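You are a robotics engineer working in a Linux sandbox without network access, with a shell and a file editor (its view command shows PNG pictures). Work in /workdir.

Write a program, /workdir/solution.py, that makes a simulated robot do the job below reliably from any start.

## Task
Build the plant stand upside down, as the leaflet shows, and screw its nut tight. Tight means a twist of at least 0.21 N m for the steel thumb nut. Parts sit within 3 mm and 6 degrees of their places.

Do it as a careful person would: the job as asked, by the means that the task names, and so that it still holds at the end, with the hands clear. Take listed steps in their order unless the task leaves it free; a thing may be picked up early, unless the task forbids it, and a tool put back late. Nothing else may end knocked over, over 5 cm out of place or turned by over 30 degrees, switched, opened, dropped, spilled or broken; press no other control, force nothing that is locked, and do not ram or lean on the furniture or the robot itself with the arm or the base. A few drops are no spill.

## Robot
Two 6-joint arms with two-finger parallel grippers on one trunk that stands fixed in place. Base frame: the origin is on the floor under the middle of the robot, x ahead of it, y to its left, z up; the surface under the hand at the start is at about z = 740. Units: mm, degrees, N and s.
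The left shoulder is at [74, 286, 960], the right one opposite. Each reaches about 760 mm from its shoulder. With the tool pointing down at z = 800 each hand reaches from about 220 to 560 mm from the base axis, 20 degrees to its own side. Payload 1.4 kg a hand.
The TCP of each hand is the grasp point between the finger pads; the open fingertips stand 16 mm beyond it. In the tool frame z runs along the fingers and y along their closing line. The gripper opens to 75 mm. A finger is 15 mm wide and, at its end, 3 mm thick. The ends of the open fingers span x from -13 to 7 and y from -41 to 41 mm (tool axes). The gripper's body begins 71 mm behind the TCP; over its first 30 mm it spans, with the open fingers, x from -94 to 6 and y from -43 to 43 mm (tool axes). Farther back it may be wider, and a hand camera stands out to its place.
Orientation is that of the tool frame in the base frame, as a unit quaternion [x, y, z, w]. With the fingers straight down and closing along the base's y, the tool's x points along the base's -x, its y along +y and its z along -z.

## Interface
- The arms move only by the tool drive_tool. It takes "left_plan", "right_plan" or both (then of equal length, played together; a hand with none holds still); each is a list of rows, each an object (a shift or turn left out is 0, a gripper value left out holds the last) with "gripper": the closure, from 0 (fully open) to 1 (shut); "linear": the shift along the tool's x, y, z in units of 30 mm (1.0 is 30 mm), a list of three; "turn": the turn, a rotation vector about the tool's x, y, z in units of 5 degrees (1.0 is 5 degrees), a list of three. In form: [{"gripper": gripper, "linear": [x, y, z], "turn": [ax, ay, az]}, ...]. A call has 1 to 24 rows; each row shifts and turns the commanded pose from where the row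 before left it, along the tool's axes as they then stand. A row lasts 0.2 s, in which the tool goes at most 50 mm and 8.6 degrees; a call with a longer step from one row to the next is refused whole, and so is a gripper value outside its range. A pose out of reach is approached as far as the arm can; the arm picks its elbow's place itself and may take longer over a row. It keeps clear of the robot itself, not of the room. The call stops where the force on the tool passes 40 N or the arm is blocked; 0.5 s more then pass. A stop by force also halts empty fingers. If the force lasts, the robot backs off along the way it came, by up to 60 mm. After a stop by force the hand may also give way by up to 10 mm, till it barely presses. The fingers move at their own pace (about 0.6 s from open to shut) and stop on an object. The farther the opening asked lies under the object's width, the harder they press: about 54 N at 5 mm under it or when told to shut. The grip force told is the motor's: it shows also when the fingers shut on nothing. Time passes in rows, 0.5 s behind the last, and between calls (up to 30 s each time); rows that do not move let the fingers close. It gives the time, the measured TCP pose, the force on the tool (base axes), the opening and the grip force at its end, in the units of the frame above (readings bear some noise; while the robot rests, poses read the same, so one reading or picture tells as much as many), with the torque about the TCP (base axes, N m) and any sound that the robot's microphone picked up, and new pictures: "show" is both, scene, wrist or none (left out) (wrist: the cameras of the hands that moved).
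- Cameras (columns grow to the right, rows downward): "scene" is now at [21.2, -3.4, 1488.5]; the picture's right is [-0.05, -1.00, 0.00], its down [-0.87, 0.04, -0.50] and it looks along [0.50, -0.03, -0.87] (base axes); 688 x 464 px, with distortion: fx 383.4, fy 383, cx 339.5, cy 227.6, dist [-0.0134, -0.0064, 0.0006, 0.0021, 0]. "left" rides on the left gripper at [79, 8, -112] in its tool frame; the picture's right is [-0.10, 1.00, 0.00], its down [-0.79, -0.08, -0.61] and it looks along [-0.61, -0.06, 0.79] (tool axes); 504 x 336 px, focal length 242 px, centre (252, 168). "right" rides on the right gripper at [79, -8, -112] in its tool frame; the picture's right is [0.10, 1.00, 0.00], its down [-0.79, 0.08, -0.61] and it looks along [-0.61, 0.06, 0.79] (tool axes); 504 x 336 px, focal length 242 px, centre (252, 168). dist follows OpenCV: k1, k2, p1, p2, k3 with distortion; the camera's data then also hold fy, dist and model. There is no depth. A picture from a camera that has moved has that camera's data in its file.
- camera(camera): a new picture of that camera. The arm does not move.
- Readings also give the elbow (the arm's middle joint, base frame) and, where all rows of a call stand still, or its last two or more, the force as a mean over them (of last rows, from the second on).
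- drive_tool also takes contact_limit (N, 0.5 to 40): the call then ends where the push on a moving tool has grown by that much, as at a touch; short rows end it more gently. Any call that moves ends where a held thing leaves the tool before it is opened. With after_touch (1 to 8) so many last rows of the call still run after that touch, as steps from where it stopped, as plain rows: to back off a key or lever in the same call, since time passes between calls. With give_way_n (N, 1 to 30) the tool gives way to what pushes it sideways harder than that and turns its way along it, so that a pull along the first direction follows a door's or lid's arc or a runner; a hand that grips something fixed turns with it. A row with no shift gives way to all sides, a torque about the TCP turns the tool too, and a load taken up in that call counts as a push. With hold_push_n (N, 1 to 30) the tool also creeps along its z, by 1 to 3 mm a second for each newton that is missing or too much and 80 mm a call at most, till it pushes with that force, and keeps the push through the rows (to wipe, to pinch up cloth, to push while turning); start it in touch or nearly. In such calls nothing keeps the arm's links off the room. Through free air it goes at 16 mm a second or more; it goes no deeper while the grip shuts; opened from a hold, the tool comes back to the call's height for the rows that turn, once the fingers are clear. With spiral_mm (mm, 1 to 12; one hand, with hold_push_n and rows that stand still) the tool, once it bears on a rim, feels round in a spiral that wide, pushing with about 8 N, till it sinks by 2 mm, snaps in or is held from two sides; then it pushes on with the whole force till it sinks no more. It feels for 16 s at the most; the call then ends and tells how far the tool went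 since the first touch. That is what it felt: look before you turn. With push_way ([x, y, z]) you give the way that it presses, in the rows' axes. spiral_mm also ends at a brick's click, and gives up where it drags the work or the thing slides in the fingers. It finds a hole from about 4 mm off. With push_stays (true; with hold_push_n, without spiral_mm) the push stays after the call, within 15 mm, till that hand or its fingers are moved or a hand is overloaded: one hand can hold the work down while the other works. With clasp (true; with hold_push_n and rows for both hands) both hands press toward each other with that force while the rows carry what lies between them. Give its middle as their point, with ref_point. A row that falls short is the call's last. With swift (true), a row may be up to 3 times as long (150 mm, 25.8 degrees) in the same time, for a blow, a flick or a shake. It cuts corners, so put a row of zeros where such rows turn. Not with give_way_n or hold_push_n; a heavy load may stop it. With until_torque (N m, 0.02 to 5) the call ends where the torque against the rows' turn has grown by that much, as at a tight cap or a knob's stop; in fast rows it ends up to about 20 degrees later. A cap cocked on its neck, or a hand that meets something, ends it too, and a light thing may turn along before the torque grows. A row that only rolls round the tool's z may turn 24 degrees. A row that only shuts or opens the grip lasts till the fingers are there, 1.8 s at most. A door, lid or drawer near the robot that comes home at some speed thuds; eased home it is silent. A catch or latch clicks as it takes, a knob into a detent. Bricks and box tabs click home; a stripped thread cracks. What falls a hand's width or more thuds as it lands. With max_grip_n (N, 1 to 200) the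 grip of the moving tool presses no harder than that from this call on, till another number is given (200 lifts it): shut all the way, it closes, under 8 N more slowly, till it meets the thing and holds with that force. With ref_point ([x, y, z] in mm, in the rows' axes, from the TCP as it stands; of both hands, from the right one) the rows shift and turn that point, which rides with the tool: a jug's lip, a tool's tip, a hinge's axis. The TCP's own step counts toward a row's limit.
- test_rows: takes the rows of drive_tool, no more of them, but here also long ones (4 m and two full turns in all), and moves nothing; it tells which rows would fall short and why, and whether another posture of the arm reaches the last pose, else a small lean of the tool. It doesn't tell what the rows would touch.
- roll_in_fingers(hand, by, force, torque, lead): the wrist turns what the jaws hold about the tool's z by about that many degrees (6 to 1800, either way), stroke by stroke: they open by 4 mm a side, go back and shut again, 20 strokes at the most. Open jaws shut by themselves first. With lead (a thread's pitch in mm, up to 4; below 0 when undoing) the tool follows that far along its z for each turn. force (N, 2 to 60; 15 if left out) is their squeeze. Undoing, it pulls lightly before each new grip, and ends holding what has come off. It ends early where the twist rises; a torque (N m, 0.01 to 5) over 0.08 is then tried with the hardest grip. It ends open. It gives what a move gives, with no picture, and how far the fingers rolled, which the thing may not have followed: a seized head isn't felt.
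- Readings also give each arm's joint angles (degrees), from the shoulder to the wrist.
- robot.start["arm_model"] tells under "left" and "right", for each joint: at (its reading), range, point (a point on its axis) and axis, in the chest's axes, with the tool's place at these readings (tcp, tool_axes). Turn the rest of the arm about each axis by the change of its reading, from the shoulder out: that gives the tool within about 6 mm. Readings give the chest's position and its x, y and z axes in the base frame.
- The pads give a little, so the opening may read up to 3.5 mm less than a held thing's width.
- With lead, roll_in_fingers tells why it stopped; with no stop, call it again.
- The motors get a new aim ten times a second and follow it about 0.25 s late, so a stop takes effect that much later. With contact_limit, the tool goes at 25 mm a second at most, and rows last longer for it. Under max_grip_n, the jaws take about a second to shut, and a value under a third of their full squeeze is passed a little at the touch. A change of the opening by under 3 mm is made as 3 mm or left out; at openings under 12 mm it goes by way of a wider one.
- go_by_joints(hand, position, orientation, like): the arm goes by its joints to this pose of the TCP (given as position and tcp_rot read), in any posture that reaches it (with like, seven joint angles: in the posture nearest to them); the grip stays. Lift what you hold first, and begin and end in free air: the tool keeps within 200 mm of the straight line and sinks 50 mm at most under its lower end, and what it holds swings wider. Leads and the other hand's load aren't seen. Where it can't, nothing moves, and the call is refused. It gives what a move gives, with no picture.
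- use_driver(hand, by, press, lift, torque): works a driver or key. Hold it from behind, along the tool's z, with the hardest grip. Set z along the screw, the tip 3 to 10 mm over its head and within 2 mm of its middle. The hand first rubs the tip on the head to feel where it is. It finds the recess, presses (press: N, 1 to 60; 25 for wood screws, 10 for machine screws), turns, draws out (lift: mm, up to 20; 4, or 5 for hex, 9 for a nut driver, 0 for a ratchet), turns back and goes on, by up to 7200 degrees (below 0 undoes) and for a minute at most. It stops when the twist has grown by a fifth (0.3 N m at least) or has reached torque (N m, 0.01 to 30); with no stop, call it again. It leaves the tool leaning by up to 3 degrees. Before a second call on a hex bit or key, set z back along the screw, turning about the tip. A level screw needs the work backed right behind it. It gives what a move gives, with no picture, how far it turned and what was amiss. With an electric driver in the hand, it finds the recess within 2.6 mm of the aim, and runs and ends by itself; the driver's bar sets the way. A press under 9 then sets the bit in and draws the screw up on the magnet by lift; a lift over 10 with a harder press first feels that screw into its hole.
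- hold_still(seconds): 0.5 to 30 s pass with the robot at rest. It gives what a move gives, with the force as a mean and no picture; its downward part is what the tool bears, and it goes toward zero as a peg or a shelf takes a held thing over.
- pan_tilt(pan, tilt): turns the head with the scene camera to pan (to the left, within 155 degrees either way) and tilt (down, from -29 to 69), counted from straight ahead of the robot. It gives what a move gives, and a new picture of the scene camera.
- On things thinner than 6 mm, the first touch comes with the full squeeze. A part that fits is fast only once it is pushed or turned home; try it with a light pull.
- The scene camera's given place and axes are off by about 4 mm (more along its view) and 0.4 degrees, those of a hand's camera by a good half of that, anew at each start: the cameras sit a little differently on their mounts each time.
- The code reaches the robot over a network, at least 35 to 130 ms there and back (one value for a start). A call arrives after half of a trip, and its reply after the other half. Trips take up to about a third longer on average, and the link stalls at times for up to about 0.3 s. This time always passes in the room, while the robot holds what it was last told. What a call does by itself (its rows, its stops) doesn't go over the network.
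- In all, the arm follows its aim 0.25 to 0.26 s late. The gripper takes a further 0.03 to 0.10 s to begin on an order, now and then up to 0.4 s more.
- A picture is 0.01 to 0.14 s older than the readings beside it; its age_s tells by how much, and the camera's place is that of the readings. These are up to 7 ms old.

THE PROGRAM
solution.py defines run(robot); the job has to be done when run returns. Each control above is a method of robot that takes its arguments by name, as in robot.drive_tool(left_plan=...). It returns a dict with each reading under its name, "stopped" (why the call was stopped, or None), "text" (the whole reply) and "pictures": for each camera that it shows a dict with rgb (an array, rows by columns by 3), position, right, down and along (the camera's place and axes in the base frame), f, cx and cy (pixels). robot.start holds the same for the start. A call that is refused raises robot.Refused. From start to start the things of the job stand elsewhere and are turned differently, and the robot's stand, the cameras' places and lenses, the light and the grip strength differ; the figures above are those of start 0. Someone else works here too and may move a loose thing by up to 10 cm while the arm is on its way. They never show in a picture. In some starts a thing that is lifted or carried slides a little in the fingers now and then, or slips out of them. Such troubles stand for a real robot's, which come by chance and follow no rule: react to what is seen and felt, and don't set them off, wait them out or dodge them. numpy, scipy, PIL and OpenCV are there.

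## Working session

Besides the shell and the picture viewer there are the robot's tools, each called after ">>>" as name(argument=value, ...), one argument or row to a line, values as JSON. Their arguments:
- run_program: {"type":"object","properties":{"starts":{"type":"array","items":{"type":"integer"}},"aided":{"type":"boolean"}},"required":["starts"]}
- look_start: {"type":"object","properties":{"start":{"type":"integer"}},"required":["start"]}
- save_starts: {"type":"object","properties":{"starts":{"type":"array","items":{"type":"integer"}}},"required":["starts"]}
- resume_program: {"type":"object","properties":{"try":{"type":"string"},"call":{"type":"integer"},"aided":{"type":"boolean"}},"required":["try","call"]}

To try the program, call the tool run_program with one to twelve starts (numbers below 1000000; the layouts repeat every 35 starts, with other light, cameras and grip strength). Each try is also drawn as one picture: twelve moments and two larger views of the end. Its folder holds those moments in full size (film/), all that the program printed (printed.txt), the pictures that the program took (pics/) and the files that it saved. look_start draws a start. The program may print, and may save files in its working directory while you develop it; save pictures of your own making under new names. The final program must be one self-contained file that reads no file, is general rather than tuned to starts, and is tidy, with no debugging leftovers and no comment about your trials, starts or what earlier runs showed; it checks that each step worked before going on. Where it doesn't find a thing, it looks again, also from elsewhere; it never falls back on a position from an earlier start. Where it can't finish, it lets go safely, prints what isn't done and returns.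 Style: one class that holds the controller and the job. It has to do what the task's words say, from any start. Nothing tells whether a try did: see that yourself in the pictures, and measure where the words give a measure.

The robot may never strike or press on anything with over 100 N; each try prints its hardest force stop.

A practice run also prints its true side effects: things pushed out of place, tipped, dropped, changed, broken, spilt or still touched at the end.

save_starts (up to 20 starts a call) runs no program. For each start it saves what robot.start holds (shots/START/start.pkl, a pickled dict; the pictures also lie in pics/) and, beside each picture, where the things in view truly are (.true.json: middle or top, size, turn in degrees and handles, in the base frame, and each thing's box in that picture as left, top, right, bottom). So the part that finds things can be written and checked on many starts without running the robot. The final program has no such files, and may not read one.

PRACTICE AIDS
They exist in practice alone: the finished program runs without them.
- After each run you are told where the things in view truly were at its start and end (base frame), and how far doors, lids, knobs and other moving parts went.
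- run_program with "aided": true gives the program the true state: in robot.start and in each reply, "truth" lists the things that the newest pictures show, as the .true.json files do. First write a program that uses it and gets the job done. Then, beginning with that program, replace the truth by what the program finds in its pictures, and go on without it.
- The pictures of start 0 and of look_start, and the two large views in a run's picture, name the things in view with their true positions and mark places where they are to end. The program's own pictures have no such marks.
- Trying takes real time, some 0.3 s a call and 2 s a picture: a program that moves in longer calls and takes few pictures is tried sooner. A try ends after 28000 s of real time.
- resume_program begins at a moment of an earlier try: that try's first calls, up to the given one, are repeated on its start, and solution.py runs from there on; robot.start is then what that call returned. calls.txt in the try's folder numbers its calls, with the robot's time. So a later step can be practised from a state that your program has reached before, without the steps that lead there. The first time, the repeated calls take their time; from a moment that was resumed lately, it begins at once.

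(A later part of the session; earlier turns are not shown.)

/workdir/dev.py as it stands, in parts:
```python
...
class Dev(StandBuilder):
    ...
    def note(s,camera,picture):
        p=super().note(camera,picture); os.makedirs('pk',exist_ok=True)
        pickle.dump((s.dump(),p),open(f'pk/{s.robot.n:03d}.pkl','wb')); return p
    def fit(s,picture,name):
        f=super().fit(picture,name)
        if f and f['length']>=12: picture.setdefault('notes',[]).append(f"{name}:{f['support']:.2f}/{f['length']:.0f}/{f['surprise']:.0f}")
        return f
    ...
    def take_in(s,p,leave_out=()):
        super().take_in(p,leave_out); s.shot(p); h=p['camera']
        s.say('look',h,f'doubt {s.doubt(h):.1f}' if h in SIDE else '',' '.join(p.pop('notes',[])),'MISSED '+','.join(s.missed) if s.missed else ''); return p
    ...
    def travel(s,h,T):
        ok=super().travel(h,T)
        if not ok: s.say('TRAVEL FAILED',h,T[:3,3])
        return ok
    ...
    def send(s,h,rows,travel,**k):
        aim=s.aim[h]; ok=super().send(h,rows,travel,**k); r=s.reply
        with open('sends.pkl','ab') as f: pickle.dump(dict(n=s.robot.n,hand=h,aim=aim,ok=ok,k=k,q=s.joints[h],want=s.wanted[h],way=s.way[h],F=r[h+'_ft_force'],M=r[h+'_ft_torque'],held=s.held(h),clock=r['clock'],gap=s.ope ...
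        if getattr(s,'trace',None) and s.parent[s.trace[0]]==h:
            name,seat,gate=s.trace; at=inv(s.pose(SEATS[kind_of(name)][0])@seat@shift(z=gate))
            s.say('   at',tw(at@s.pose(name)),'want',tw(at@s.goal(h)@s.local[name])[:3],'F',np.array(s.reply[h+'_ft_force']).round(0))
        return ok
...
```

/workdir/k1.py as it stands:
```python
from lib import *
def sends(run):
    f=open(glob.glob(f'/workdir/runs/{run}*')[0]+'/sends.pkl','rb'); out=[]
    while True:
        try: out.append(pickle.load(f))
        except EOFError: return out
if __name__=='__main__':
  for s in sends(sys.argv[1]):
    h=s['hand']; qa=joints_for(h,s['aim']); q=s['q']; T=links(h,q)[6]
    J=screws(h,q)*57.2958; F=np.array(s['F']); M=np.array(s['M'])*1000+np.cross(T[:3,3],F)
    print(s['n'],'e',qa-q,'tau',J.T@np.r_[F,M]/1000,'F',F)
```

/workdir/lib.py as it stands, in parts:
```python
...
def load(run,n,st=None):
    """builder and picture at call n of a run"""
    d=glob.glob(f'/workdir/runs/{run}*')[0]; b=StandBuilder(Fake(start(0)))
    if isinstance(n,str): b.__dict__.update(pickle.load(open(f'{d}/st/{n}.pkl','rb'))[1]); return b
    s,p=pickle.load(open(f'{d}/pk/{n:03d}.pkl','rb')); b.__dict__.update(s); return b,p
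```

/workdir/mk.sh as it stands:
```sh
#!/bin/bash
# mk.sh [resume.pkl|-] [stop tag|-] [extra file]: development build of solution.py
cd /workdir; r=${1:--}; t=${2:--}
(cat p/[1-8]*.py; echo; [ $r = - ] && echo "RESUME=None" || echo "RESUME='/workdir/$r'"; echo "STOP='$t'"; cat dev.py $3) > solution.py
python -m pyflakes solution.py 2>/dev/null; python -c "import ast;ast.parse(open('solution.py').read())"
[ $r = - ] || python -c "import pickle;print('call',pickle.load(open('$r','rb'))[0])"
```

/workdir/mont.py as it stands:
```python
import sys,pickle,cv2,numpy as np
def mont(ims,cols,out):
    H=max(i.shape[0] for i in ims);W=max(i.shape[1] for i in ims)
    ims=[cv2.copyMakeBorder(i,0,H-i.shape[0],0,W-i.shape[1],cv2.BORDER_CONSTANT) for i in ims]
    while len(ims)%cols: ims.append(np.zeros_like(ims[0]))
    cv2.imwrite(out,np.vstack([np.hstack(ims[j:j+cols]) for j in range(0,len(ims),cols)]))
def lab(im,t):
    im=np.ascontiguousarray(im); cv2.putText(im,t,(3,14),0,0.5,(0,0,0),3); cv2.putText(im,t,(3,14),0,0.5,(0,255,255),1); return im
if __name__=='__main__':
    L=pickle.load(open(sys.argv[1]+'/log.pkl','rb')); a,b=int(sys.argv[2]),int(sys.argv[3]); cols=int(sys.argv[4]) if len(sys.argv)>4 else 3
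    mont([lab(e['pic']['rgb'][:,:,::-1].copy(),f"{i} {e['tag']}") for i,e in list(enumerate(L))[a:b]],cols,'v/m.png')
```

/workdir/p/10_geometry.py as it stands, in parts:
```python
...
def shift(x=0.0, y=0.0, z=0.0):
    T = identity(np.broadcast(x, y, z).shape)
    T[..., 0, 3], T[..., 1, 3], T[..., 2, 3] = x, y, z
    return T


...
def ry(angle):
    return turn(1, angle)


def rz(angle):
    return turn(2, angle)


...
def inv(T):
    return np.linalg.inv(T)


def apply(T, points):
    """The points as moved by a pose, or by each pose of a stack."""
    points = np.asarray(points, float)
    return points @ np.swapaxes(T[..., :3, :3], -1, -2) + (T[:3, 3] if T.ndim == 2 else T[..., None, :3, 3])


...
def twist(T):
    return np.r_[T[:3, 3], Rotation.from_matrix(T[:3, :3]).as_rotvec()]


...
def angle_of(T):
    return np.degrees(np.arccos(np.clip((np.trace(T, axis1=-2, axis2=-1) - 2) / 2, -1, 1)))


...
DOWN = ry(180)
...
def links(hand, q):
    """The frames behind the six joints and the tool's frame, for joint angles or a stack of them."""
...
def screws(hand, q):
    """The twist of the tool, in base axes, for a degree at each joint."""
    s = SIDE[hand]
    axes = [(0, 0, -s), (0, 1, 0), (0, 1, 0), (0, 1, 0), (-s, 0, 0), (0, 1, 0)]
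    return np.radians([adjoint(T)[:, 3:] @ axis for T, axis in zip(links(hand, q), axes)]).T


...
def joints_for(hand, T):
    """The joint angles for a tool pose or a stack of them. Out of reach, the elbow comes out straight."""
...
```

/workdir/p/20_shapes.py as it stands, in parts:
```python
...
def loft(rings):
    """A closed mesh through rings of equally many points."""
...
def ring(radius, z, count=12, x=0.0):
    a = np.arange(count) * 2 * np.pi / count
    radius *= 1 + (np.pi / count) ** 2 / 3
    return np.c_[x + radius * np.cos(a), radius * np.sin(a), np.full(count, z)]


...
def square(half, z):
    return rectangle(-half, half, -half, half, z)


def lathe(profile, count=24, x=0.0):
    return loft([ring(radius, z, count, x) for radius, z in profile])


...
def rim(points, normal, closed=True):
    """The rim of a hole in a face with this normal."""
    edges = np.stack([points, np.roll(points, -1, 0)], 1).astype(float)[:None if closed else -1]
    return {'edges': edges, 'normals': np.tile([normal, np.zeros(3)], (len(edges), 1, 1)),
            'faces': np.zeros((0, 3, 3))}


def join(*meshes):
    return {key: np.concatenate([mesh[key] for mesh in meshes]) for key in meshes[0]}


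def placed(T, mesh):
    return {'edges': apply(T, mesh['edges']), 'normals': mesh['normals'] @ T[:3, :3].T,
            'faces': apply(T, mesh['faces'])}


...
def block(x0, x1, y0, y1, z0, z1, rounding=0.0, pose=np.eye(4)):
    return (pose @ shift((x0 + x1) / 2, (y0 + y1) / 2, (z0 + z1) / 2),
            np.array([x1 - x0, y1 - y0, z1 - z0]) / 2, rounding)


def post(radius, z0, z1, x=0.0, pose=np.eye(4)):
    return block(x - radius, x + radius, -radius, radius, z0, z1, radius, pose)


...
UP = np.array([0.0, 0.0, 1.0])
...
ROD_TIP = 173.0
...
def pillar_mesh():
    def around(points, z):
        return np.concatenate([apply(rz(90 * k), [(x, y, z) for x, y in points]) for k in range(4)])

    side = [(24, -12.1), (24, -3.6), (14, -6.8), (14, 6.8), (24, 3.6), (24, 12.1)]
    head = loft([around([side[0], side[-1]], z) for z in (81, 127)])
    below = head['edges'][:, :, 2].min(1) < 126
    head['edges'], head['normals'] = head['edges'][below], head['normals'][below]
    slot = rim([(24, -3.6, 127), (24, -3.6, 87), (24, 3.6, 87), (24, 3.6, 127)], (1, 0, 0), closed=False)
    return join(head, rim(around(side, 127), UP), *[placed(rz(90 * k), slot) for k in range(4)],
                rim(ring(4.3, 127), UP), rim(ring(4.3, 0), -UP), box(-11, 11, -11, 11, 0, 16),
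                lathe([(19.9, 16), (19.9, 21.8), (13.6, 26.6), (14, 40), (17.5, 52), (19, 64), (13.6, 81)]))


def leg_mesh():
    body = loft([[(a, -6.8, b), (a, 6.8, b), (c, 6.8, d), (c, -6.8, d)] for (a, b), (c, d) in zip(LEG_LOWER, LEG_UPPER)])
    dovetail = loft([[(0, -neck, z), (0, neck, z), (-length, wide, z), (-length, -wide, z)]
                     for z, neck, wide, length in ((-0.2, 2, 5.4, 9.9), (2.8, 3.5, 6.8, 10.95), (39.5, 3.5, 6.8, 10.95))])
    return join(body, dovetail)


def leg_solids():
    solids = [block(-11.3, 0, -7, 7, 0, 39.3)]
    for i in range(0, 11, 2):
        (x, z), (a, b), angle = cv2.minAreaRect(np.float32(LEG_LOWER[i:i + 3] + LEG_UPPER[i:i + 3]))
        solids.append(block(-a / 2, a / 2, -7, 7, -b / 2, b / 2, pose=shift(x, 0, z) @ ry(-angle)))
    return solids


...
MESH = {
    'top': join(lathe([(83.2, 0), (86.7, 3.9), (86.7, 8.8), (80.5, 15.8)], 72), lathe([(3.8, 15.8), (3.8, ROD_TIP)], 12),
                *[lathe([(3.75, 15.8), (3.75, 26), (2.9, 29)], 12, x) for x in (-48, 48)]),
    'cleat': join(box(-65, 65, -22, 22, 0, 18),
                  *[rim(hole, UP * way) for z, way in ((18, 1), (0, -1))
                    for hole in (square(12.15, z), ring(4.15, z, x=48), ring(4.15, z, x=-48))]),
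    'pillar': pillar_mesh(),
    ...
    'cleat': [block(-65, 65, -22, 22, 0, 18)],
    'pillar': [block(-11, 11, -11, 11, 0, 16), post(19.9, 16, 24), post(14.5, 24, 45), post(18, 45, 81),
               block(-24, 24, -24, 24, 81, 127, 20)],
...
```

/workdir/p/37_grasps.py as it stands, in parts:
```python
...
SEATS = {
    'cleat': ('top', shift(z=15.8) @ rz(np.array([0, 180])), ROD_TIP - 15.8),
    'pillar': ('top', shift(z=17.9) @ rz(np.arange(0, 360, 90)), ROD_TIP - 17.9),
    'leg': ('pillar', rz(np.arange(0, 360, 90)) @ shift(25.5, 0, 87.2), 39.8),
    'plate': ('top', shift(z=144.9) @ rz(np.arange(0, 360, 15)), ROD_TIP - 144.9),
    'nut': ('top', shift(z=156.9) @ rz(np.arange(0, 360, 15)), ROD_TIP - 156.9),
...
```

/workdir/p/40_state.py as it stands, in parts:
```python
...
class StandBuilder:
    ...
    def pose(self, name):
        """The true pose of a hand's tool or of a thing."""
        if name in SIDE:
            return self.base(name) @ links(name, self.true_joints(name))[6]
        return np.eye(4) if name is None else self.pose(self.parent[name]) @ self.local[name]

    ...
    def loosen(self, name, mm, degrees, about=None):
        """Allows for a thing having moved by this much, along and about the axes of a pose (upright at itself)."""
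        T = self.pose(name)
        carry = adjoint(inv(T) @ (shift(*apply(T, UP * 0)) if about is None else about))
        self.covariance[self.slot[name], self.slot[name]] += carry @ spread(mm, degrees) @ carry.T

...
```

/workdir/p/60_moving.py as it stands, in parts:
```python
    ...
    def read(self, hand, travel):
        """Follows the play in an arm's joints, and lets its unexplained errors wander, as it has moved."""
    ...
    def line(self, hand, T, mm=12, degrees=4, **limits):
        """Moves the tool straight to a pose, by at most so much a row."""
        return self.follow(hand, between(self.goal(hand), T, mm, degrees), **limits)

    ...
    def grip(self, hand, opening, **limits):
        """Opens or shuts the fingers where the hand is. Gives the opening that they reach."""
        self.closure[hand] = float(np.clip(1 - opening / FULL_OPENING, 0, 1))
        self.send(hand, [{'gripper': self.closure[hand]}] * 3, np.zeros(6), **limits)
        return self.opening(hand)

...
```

View /workdir/v/m.png

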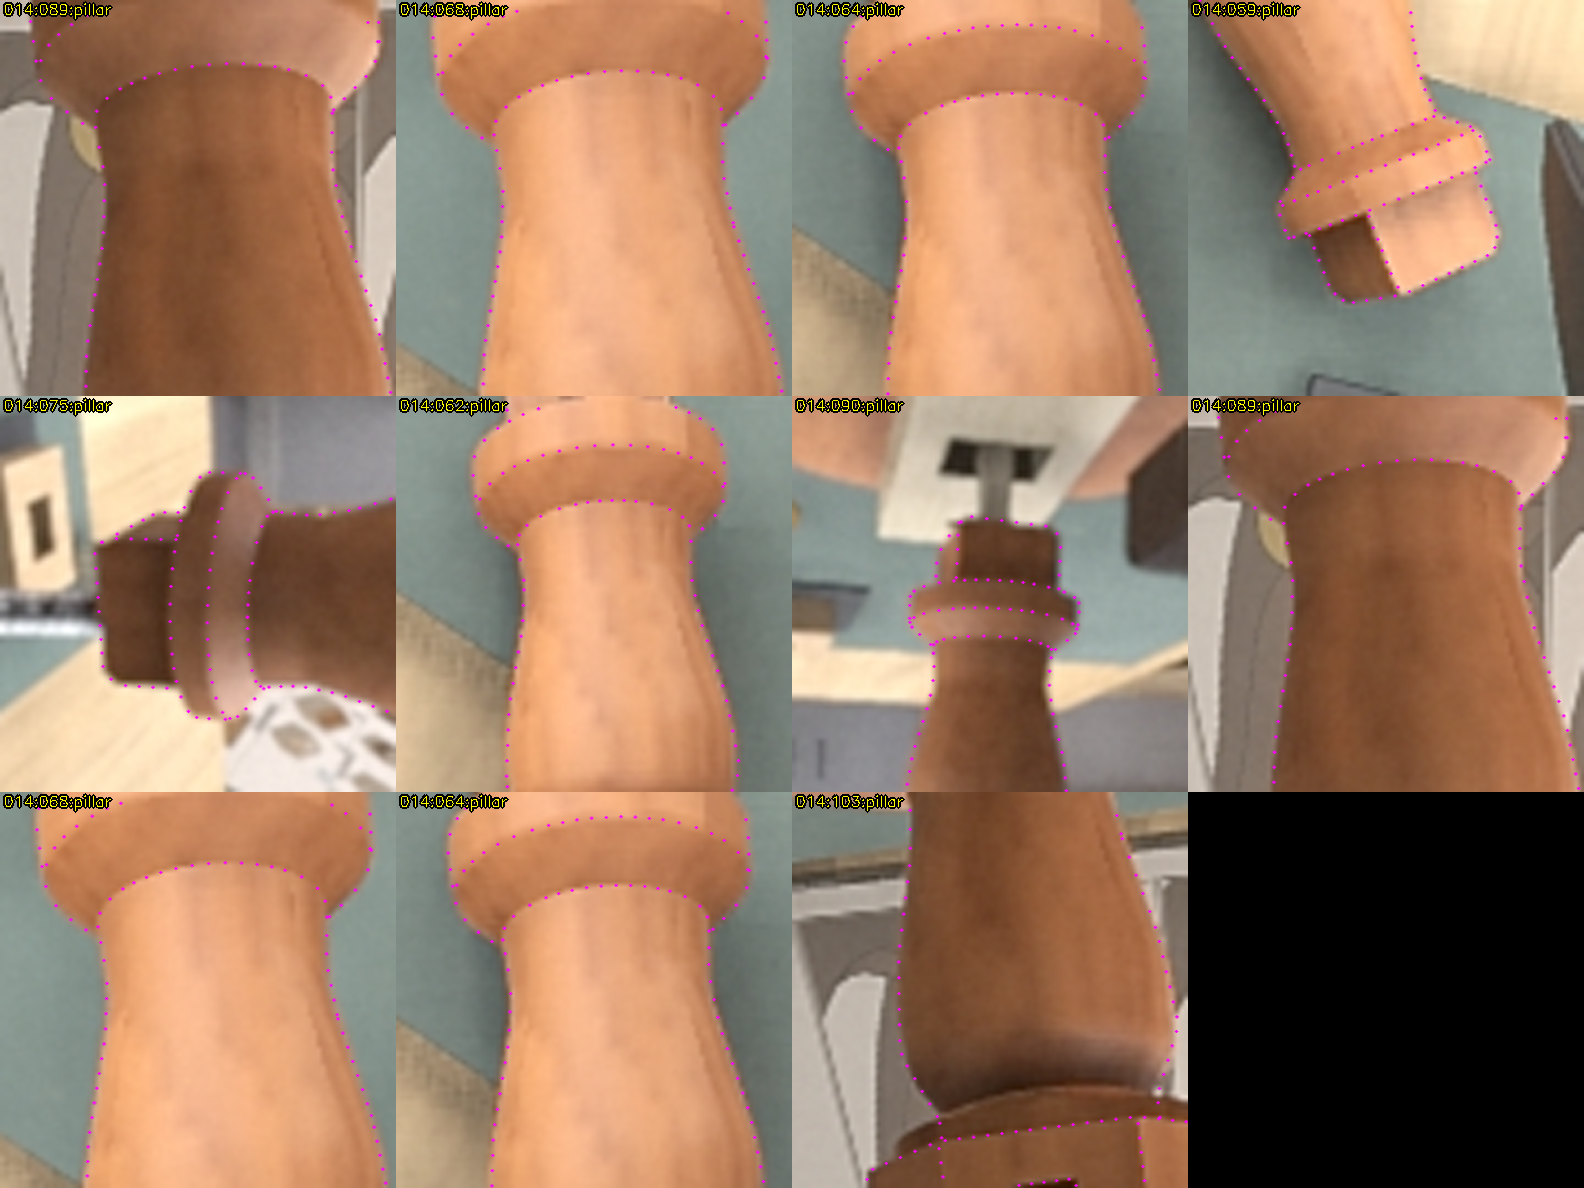

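```bash
cd /workdir; export OMP_NUM_THREADS=1 OPENBLAS_NUM_THREADS=1; python - <<'EOF'
f='p/20_shapes.py'; s=open(f).read()
a=s.index('    side = [(24, -12.1)'); b=s.index('def leg_mesh')
s=s[:a]+'''    side = [(24.05, -12), (24.05, -3.8), (13.85, -6.9), (13.85, 6.9), (24.05, 3.8), (24.05, 12)]
    head = loft([around([side[0], side[-1]], z) for z in (81, 127)])
    below = head['edges'][:, :, 2].min(1) < 126
    head['edges'], head['normals'] = head['edges'][below], head['normals'][below]
    slot = rim([(24, -3.8, 127), (24, -3.8, 87), (24, 3.8, 87), (24, 3.8, 127)], (1, 0, 0), closed=False)
    tenon = loft([square(10.5, -0.3), square(12, 2.8), square(12, 15.7)])
    shaft = lathe([(19.9, 15.7), (19.9, 21.7), (14, 26.6), (13.4, 33), (14.4, 40), (17.7, 52), (19.3, 64), (15.3, 73),
                   (15.4, 81)])
    return join(head, rim(around(side, 127), UP), *[placed(rz(90 * k), slot) for k in range(4)],
                rim(ring(4.3, 127), UP), rim(ring(4.3, -0.3), -UP), tenon, shaft)


'''+s[b:]
s=s.replace("""    'top': join(lathe([(83.2, 0), (86.7, 3.9), (86.7, 8.8), (80.5, 15.8)], 72), lathe([(3.8, 15.8), (3.8, ROD_TIP)], 12),
                *[lathe([(3.75, 15.8), (3.75, 26), (2.9, 29)], 12, x) for x in (-48, 48)]),""","""    'top': join(lathe([(83.1, 0), (86.85, 4.1), (86.8, 8.9), (80.8, 15.7)], 72),
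                lathe([(3.8, 15.7), (3.8, ROD_TIP - 2), (3, ROD_TIP)], 12),
                *[lathe([(3.75, 15.7), (3.75, 26), (3, 29)], 12, x) for x in (-48, 48)]),""")
s=s.replace("(square(12.15, z), ring(4.15, z, x=48), ring(4.15, z, x=-48))","(square(12.2, z), ring(4.25, z, x=48), ring(4.25, z, x=-48))")
s=s.replace("[block(-11, 11, -11, 11, 0, 16), post(19.9","[block(-12, 12, -12, 12, 0, 16), post(19.9").replace("block(-11.3, 0, -7, 7, 0, 39.3)","block(-11, 0, -7, 7, 0, 39.5)")
open(f,'w').write(s)
f='p/37_grasps.py'; s=open(f).read()
s=s.replace("shift(25.5, 0, 87.2)","shift(25.0, 0, 87.2)")
open(f,'w').write(s)
EOF
cat > t5.py <<'EOF'
from lib import *
def tw(T): return twist(T)*[1,1,1,57.3,57.3,57.3]
for run,n in (('014',123),('014',137),('014',151),('014',165),('015',123),('015',142),('014',197),('014',210),('014',223)):
    b,p=load(run,n); name='leg1' if n<190 else 'leg2'
    def rel(): 
        seat=min(SEATS['leg'][1],key=lambda s:angle_of(inv(b.pose('pillar')@s)@b.pose(name))); return tw(inv(b.pose('pillar')@seat@shift(z=39.8))@b.pose(name))
    r0=rel(); b.loosen(name,1.5,1.5); b.loosen('pillar',.4,.5); b.loosen('top',1,.3); b.take_in(p); r1=rel()
    if n<190: p2=load(run,n+1)[1]; b.take_in(b.note('left',p2))
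    f=b.fit(p,name)
    print(run,n,r0[:3],r1,rel(),b.missed,round(f['support'],2),round(f['surprise'],1), 'q',b.joints['right'].round(0))
EOF
python t5.py
```

```text
014 123 [ 0.16 -0.47  2.18] [-2.07 -0.28  2.28 -0.17  0.62  0.34] [-2.8  -0.37  1.81 -0.53  2.38  0.72] {'nut'} 0.7 0.9 q [ 36.  50.  45.  60. 108.  33.]
014 137 [1.63 0.88 7.13] [ 1.71  1.27  8.65  0.18 -2.72 -1.21] [ 1.55  1.27  7.74 -0.18 -0.4  -0.84] {'nut'} 0.66 1.0 q [ 36.  47.  49.  56. 110.  34.]
014 151 [-0.99 -1.02 11.03] [-1.23 -0.68 10.75  0.11 -1.61 -0.85] [-1.39 -0.44 10.54  0.5  -0.93 -0.04] {'nut'} 0.72 2.3 q [ 36.  45.  51.  55. 110.  34.]
014 165 [3.1  0.63 7.25] [ 2.16 -0.05  6.78  0.59 -0.41 -2.32] [ 1.74 -0.1   6.32  0.19  1.12 -1.95] {'nut'} 0.68 3.4 q [ 36.  48.  47.  57. 109.  35.]
015 123 [-0.92 -2.23  2.14] [-2.81 -1.99  1.91 -0.82  1.    0.58] [-3.75 -2.11  1.77 -1.08  2.28  0.8 ] {'nut'} 0.66 8.4 q [ 35.  49.  46.  60. 108.  33.]
015 142 [-0.53  0.92  9.11] [-0.41  1.7   9.7  -0.02 -2.81 -0.87] [-1.17  1.65  9.38 -0.11 -0.9  -0.79] {'nut'} 0.68 0.8 q [ 36.  46.  51.  55. 111.  35.]
014 197 [-0.65  0.12 -0.52] [-3.75 -0.24  1.27 -0.19  2.75  0.71] [-3.75 -0.24  1.27 -0.19  2.75  0.71] {'nut'} 0.67 0.5 q [ 37.  48.  49.  61.  69. -49.]
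014 210 [-2.41  3.22  6.38] [-0.8   2.92  5.26  0.28 -0.72  0.68] [-0.8   2.92  5.26  0.28 -0.72  0.68] {'nut'} 0.6 0.6 q [ 36.  45.  53.  59.  67. -49.]
014 223 [ 1.7  -0.82  2.99] [-3.04 -1.23  4.38  0.09  1.13  1.41] [-3.04 -1.23  4.38  0.09  1.13  1.41] {'nut'} 0.56 0.1 q [ 36.  45.  54.  56.  67. -49.]
```

```bash
cd /workdir
cat > x1.py <<'EOF'
def MAIN(b):
    hand='left'; spot=apply(b.pose('board'),(-70,230,0)); b.grip(hand,0); b.grip(hand,0)
    for bearing,lean in ((0,0),(0,40),(80,35),(-70,35)):
        T=shift(*spot)@rz(bearing)@ry(-lean)@DOWN@shift(z=-16)
        b.travel(hand,shift(z=30)@T); b.line(hand,shift(z=12)@T)
        for d in ((0,0,-10),(0,0,-25),(0,0,-45),(14,0,-45),(-14,0,-45),(0,14,-45),(0,-14,-45),(0,0,-20)):
            b.line(hand,shift(*d)@T,mm=8,free=False); b.send(hand,[{}]*4,np.zeros(6))
        b.line(hand,shift(z=30)@T)
EOF
./mk.sh runs/012_start43/st/begun.pkl - x1.py
```

```text
call 17
```

>>> resume_program(
  try="012_start43",
  call=17,
)

```text
start 43: the program ran to its end; ended at 155 s after 79 calls; force stops 8, the hardest at 57 N; side effects: none; picture: runs/017_start43/film.png
truly, at the start (base frame, mm): round stand top middle [475.0, -20.0, 839.0], turned -90.0 degrees; maple cleat middle [331.0, 53.0, 761.0], turned -68.0 degrees; turned pillar middle [444.0, 390.0, 769.0], turned 45.0 degrees; curved walnut leg middle [459.0, -190.0, 810.0], turned 0.0 degrees; curved walnut leg middle [459.0, -246.0, 810.0], turned 0.0 degrees; curved walnut leg middle [459.0, -302.0, 810.0], turned 0.0 degrees; curved walnut leg middle [459.0, -358.0, 810.0], turned 0.0 degrees; brass leg plate middle [541.0, 133.0, 758.0], turned 80.0 degrees; steel thumb nut middle [553.0, 357.0, 760.0], turned 43.0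 degrees; leg holder middle [434.0, -274.0, 768.0], turned -90.0 degrees; plant stand board middle [435.0, -20.0, 746.0], turned -90.0 degrees; pillar holder middle [515.0, 270.0, 763.0], turned -90.0 degrees; plant stand leaflet middle [721.0, -101.0, 873.0], turned -93.0 degrees
truly, at the end (base frame, mm): round stand top middle [475.0, -20.0, 839.0], turned -90.0 degrees; maple cleat middle [331.0, 53.0, 761.0], turned -68.0 degrees; turned pillar middle [444.0, 390.0, 769.0], turned 46.0 degrees; curved walnut leg middle [459.0, -190.0, 810.0], turned 0.0 degrees; curved walnut leg middle [459.0, -246.0, 810.0], turned 0.0 degrees; curved walnut leg middle [459.0, -302.0, 810.0], turned 0.0 degrees; curved walnut leg middle [459.0, -358.0, 810.0], turned 0.0 degrees; brass leg plate middle [541.0, 133.0, 758.0], turned 80.0 degrees; steel thumb nut middle [553.0, 357.0, 760.0], turned 43.0 degrees; pillar holder middle [515.0, 270.0, 763.0], turned -90.0 degrees; plant stand board middle [435.0, -20.0, 746.0], turned -90.0 degrees; leg holder middle [434.0, -274.0, 768.0], turned -90.0 degrees
fitted [] real 132s cpu 1s
```

```bash
cd /workdir; export OMP_NUM_THREADS=1 OPENBLAS_NUM_THREADS=1; cat > k2.py <<'EOF'
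from k1 import *
np.set_printoptions(precision=1,suppress=True,linewidth=170)
for s in sends('017'):
    h=s['hand']; qa=joints_for(h,s['aim']); q=s['q']; T=links(h,q)[6]
    J=screws(h,q)*57.2958; F=np.array(s['F']); M=np.array(s['M'])*1000+np.cross(T[:3,3],F)
    print(s['n'],'' if s['ok'] else 'STOP',s['aim'][:3,3]-T[:3,3],'e',qa-q,'tau',J.T@np.r_[F,M]/1000,'F',F,np.array(s['M'])) if s['n']%2 or not s['ok'] or s['n']<24 else 0
EOF
python k2.py
```

```text
18  [-0.7 -1.1 -0.2] e [-0.1 -0.4  0.5 -0.2 -0.2  0.1] tau [-0.   0.1  0.2  0.  -0.  -0. ] F [-0.4 -0.2 -0.7] [-0. -0.  0.]
19  [-0.7 -1.1 -0.2] e [-0.1 -0.4  0.5 -0.2 -0.2  0.1] tau [ 0.   0.2  0.4  0.2 -0.  -0. ] F [-0.7 -0.7 -1. ] [-0.  0. -0.]
20  [-2.6 -0.5 -2.6] e [ 0.2  0.2  0.4 -0.3  0.1  0.4] tau [-0.1 -0.4 -1.5 -1.1  0.1 -0. ] F [ 4.4 -0.9 -1. ] [ 0.   0.1 -0.1]
21  [-1.4 -0.3 -1.9] e [ 0.1  0.2  0.3 -0.3  0.1  0.2] tau [-0.4 -0.8 -0.9 -0.2  0.2 -0.1] F [1.9 0.8 1.9] [-0.   0.1 -0.1]
22  [ -0.8  -0.4 -10.5] e [ 0.1  1.3  0.7 -2.1  0.1  0.3] tau [ 0.2 -1.7 -0.3  0.6 -0.2  0. ] F [-1.8 -0.3  6.4] [-0.1 -0.1  0. ]
23  [ -0.8  -0.5 -10.5] e [ 0.1  1.3  0.7 -2.1  0.1  0.3] tau [-0.1 -1.6 -0.2  0.6 -0.  -0.1] F [-1.6  0.9  6. ] [-0.1 -0.1 -0. ]
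25  [ -1.1  -0.5 -25.1] e [ 0.2  3.4  1.2 -4.8  0.2  0.3] tau [-0.  -4.  -0.6  1.6 -0.1 -0. ] F [-4.2  1.2 15.5] [-0.  -0.3  0. ]
27  [ -1.5  -1.  -44.5] e [ 0.3  6.1  1.9 -8.6  0.1  0.4] tau [-0.1 -7.9 -3.2  1.5 -0.1 -0. ] F [-1.6  0.8 26.2] [ 0.  -0.5  0. ]
29  [ 12.8   0.7 -44.6] e [ -0.2   5.6   1.4 -10.5   0.8  -0.1] tau [ 0.2 -7.6 -2.5  2.2 -0.3  0. ] F [-2.9  0.1 26.2] [ 0.  -0.4  0. ]
31  [-12.6  -0.5 -42.1] e [ 0.6  5.4  3.4 -7.9  0.1  0.8] tau [-1.3 -8.2 -4.4  1.   0.4 -0.2] F [ 2.7  3.8 26.6] [-0.1 -0.  -0.1]
33  [ -0.4  12.8 -43.3] e [-0.9  5.7  2.3 -8.4  2.3 -0.8] tau [ 0.7 -7.5 -2.5  1.9 -0.6  0.1] F [-3.8 -1.3 26. ] [ 0.  -0.5  0. ]
35  [  0.2 -12.4 -43.7] e [ 1.2  5.9  1.7 -9.1 -1.5  1.3] tau [-1.1 -7.7 -2.9  1.8  0.3 -0.1] F [-1.5  3.9 26.2] [-0.1 -0.4  0.1]
37  [ -0.8   1.5 -17.8] e [-0.4  2.1  1.3 -3.8 -0.3 -0.1] tau [ 0.1 -3.7 -2.2  0.2 -0.1  0.1] F [ 1.4 -0.7 11. ] [ 0.1 -0.1  0. ]
39  [-2.4  1.  -1.2] e [ 0.2  0.1 -0.1  0.8  0.4  0.3] tau [ 0.1 -0.4 -0.5 -0.3 -0.   0. ] F [ 0.6 -0.4  0.9] [-0.  0.  0.]
41  [ -4.1   2.  -10.7] e [-0.1  2.5 -0.5 -0.2  0.   0.2] tau [ 0.4 -2.6  0.3  0.   0.1  0. ] F [-7.2  0.6 13.8] [-0. -0.  0.]
43 STOP [ -6.7   1.9 -25.2] e [-0.2  6.5 -0.8 -2.8 -0.5  0.4] tau [ 0.2 -0.2 -0.7 -0.3 -0.1  0. ] F [ 1.4 -1.1 -0.6] [ 0. -0.  0.]
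45 STOP [-10.6   4.5 -43.2] e [-0.9 11.2 -1.6 -5.1 -1.5  0.6] tau [ 0.2  0.3  0.3  0.2 -0.1 -0. ] F [-0.6 -0.4 -0.9] [ 0. -0.  0.]
47 STOP [ -1.4   6.7 -43.3] e [-2.  11.2 -4.4 -1.5 -2.  -0.6] tau [-0.1  0.1  0.1  0.   0.   0. ] F [ 0.2  0.2 -0.5] [0. 0. 0.]
49  [-54.2  17.9 -39.8] e [ 0.1  2.9  1.8  8.7 -1.2 -0.2] tau [-0.1 -3.5 -2.3 -1.7  0.3 -0. ] F [ 0.3  0.3 10.3] [ 0.  -0.1 -0. ]
51  [-52.2  12.5 -39.2] e [-0.   2.8  1.3  9.1 -1.3 -0. ] tau [ 0.1 -2.9 -1.  -1.1  0.2 -0. ] F [-2.7  0.4  9.8] [ 0.  -0.2  0. ]
53  [-50.8  20.6 -39.3] e [-0.2  2.5  1.2  9.7 -1.2 -0.4] tau [-0.1 -3.3 -1.9 -1.4  0.2 -0. ] F [-0.4  0.5  9.5] [-0.  -0.1 -0.1]
55  [-29.9   9.3 -17.4] e [-0.2  0.5  1.3  5.2 -1.1 -0.5] tau [ 0.6 -1.3 -2.  -1.  -0.2  0.2] F [ 2.6 -3.   1.3] [ 0.  -0.2  0.1]
57  [ 2.2 -1.   2.5] e [ 0.  -0.4  0.  -0.4 -0.1 -0.3] tau [ 0.   0.3 -0.4 -0.3 -0.1  0.1] F [ 1.9 -0.7 -2.6] [-0.  -0.1  0. ]
59  [ 0.5 -0.2 -1.7] e [ 0.2  0.3  0.  -0.3  0.3  0.1] tau [-0.1  0.  -0.1 -0.1  0.  -0. ] F [ 0.6  0.1 -0.2] [-0.   0.1 -0. ]
61  [ -0.6   0.1 -13.3] e [-0.1  1.8  0.6 -2.5 -0.4  0.1] tau [ 0.1 -2.2 -0.4  0.7  0.2  0. ] F [-2.3  0.2  8.3] [-0.2 -0.1  0.1]
63  [ -1.1  -0.5 -27.7] e [-0.3  3.9  1.  -5.3 -1.   0.2] tau [ 0.5 -4.3 -0.6  1.7  0.4 -0.1] F [-5.5 -0.5 17.2] [-0.1 -0.1  0.1]
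65  [ -0.9  -0.3 -46.3] e [-1.1  6.3  1.7 -9.2 -2.4  0.8] tau [ 1.3 -8.1 -2.2  2.4  0.8 -0.1] F [-7.3 -2.7 29.9] [-0.2 -0.3  0.2]
67  [ 12.6   2.  -46.8] e [ -2.    6.1   1.3 -11.   -1.5   1.9] tau [ 2.8 -7.7 -2.7  2.   0.1 -0.2] F [-6.5 -7.1 27. ] [-0.1 -0.2  0. ]
69  [-12.4  -2.  -44.4] e [-0.8  5.4  2.9 -8.3 -4.4  1. ] tau [ 1.4 -8.  -3.8  1.1  1.  -0. ] F [-2.  -4.  27.1] [-0.1 -0.   0. ]
71  [  0.9  13.4 -46.2] e [-2.8  6.4  2.4 -9.6 -1.1  1.2] tau [ 3.5 -8.8 -3.5  1.6 -0.  -0.1] F [-7.6 -9.4 30.6] [-0.1 -0.3  0.1]
73  [ -0.7 -13.8 -46.4] e [ -0.4   5.3   1.7 -10.1  -5.3   1.2] tau [ 0.6 -6.6 -1.8  2.1  1.  -0.1] F [-4.4 -0.8 24.3] [-0.1 -0.1  0.1]
75  [ -1.1   2.1 -20.8] e [-1.   2.3  1.6 -4.7 -1.4  0.2] tau [ 1.8 -4.2 -2.8 -0.1  0.   0.1] F [ 0.  -6.  12.1] [ 0.1 -0.1  0. ]
77  [ 1.1 -0.8  1.5] e [-0.1 -0.5  0.5 -0.7 -0.5 -0.4] tau [ 0.6  0.2  0.3  0.2 -0.3  0.2] F [-0.6 -2.2 -0.2] [0.1 0.1 0.1]
79  [-1.8 -1.5 -2.1] e [ 0.3  0.1  0.6 -0.8 -0.  -0.1] tau [-0.1 -0.2 -0.3 -0.1  0.   0. ] F [0.7 0.2 0.4] [-0.   0.1  0. ]
81  [ -1.8  -1.5 -12.7] e [ 0.6  2.3  0.7 -3.1  0.6 -0.1] tau [-0.4 -2.8 -0.2  0.7 -0.3  0.1] F [-4.6  2.8 12.7] [ 0.1 -0.1 -0. ]
83  [ -1.4  -1.7 -25.9] e [ 1.2  5.   1.  -6.1  1.5 -1. ] tau [-1.6 -6.8 -1.1  1.3 -0.5  0.1] F [-9.7  8.2 30.2] [ 0.2 -0.2 -0.1]
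84 STOP [  1.4  -1.6 -47.4] e [  2.3   9.2   1.5 -12.1   3.7  -1.3] tau [-0.4 -0.5 -0.4 -0.   0.1  0. ] F [0.4 1.3 1.8] [-0.   0.1 -0. ]
85  [-1.4 -0.2  0.4] e [-0.1  0.  -0.2  0.7 -0.3 -0.2] tau [-0.3 -0.8 -0.7 -0.2 -0.1  0. ] F [0.9 0.9 2.6] [-0.1  0.1 -0. ]
86 STOP [ 18.5  -2.3 -47.4] e [  2.7  10.2  -1.5 -11.3   4.5  -2.7] tau [-0.6 -0.3 -0.4 -0.1  0.2  0. ] F [0.8 1.8 1. ] [-0.1  0.1  0. ]
87  [-4.4 -0.9  0.3] e [ 0.  -0.1  0.1  1.  -0.4  0.2] tau [-0.3 -0.6 -0.4 -0.  -0.1  0.1] F [0.4 0.7 2.2] [-0.1  0.1  0. ]
88 STOP [-10.7  -1.3 -47.3] e [  3.1   8.3   3.3 -11.8   4.6  -2.4] tau [-0.1 -0.3 -0.1  0.1 -0.   0.1] F [-0.2  0.1  1.7] [0.1 0.1 0.1]
89  [-4.  -1.  -0.1] e [-0.  -0.   0.1  0.9 -0.4  0. ] tau [-0.1 -0.2  0.2  0.3 -0.2  0.2] F [-1.   0.6  2.1] [-0.1  0.1  0. ]
90 STOP [  8.1  13.8 -46.8] e [ 1.4  8.5  0.4 -9.8  7.2 -4.9] tau [-0.9 -1.1 -0.8 -0.1  0.1  0. ] F [0.7 2.8 3.9] [-0.1  0.1  0. ]
91  [-0.1 -0.2  0.1] e [-0.   0.  -0.   0.  -0.1  0.1] tau [-0.7 -1.1 -0.8 -0.1 -0.   0. ] F [0.6 2.1 3.7] [-0.1  0.1  0. ]
92 STOP [  6.7 -11.8 -48.2] e [  5.4   9.3   1.  -13.6   6.1  -0.6] tau [-0.4  0.3  0.1 -0.   0.2  0. ] F [ 0.5  1.  -1.1] [-0.   0.1  0. ]
93  [-3.6  0.3  0.1] e [-0.1 -0.1 -0.   1.  -0.1 -0.2] tau [-0.2 -0.4 -0.4 -0.1 -0.1  0. ] F [0.7 0.6 1.3] [-0.1  0.1 -0. ]
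95  [  1.7   0.7 -22.4] e [ 1.6  4.1  0.5 -4.9  3.1 -2. ] tau [-2.  -6.5 -1.   1.2 -0.6  0.2] F [-9.1  9.5 29.1] [-0.1 -0.2 -0. ]
```

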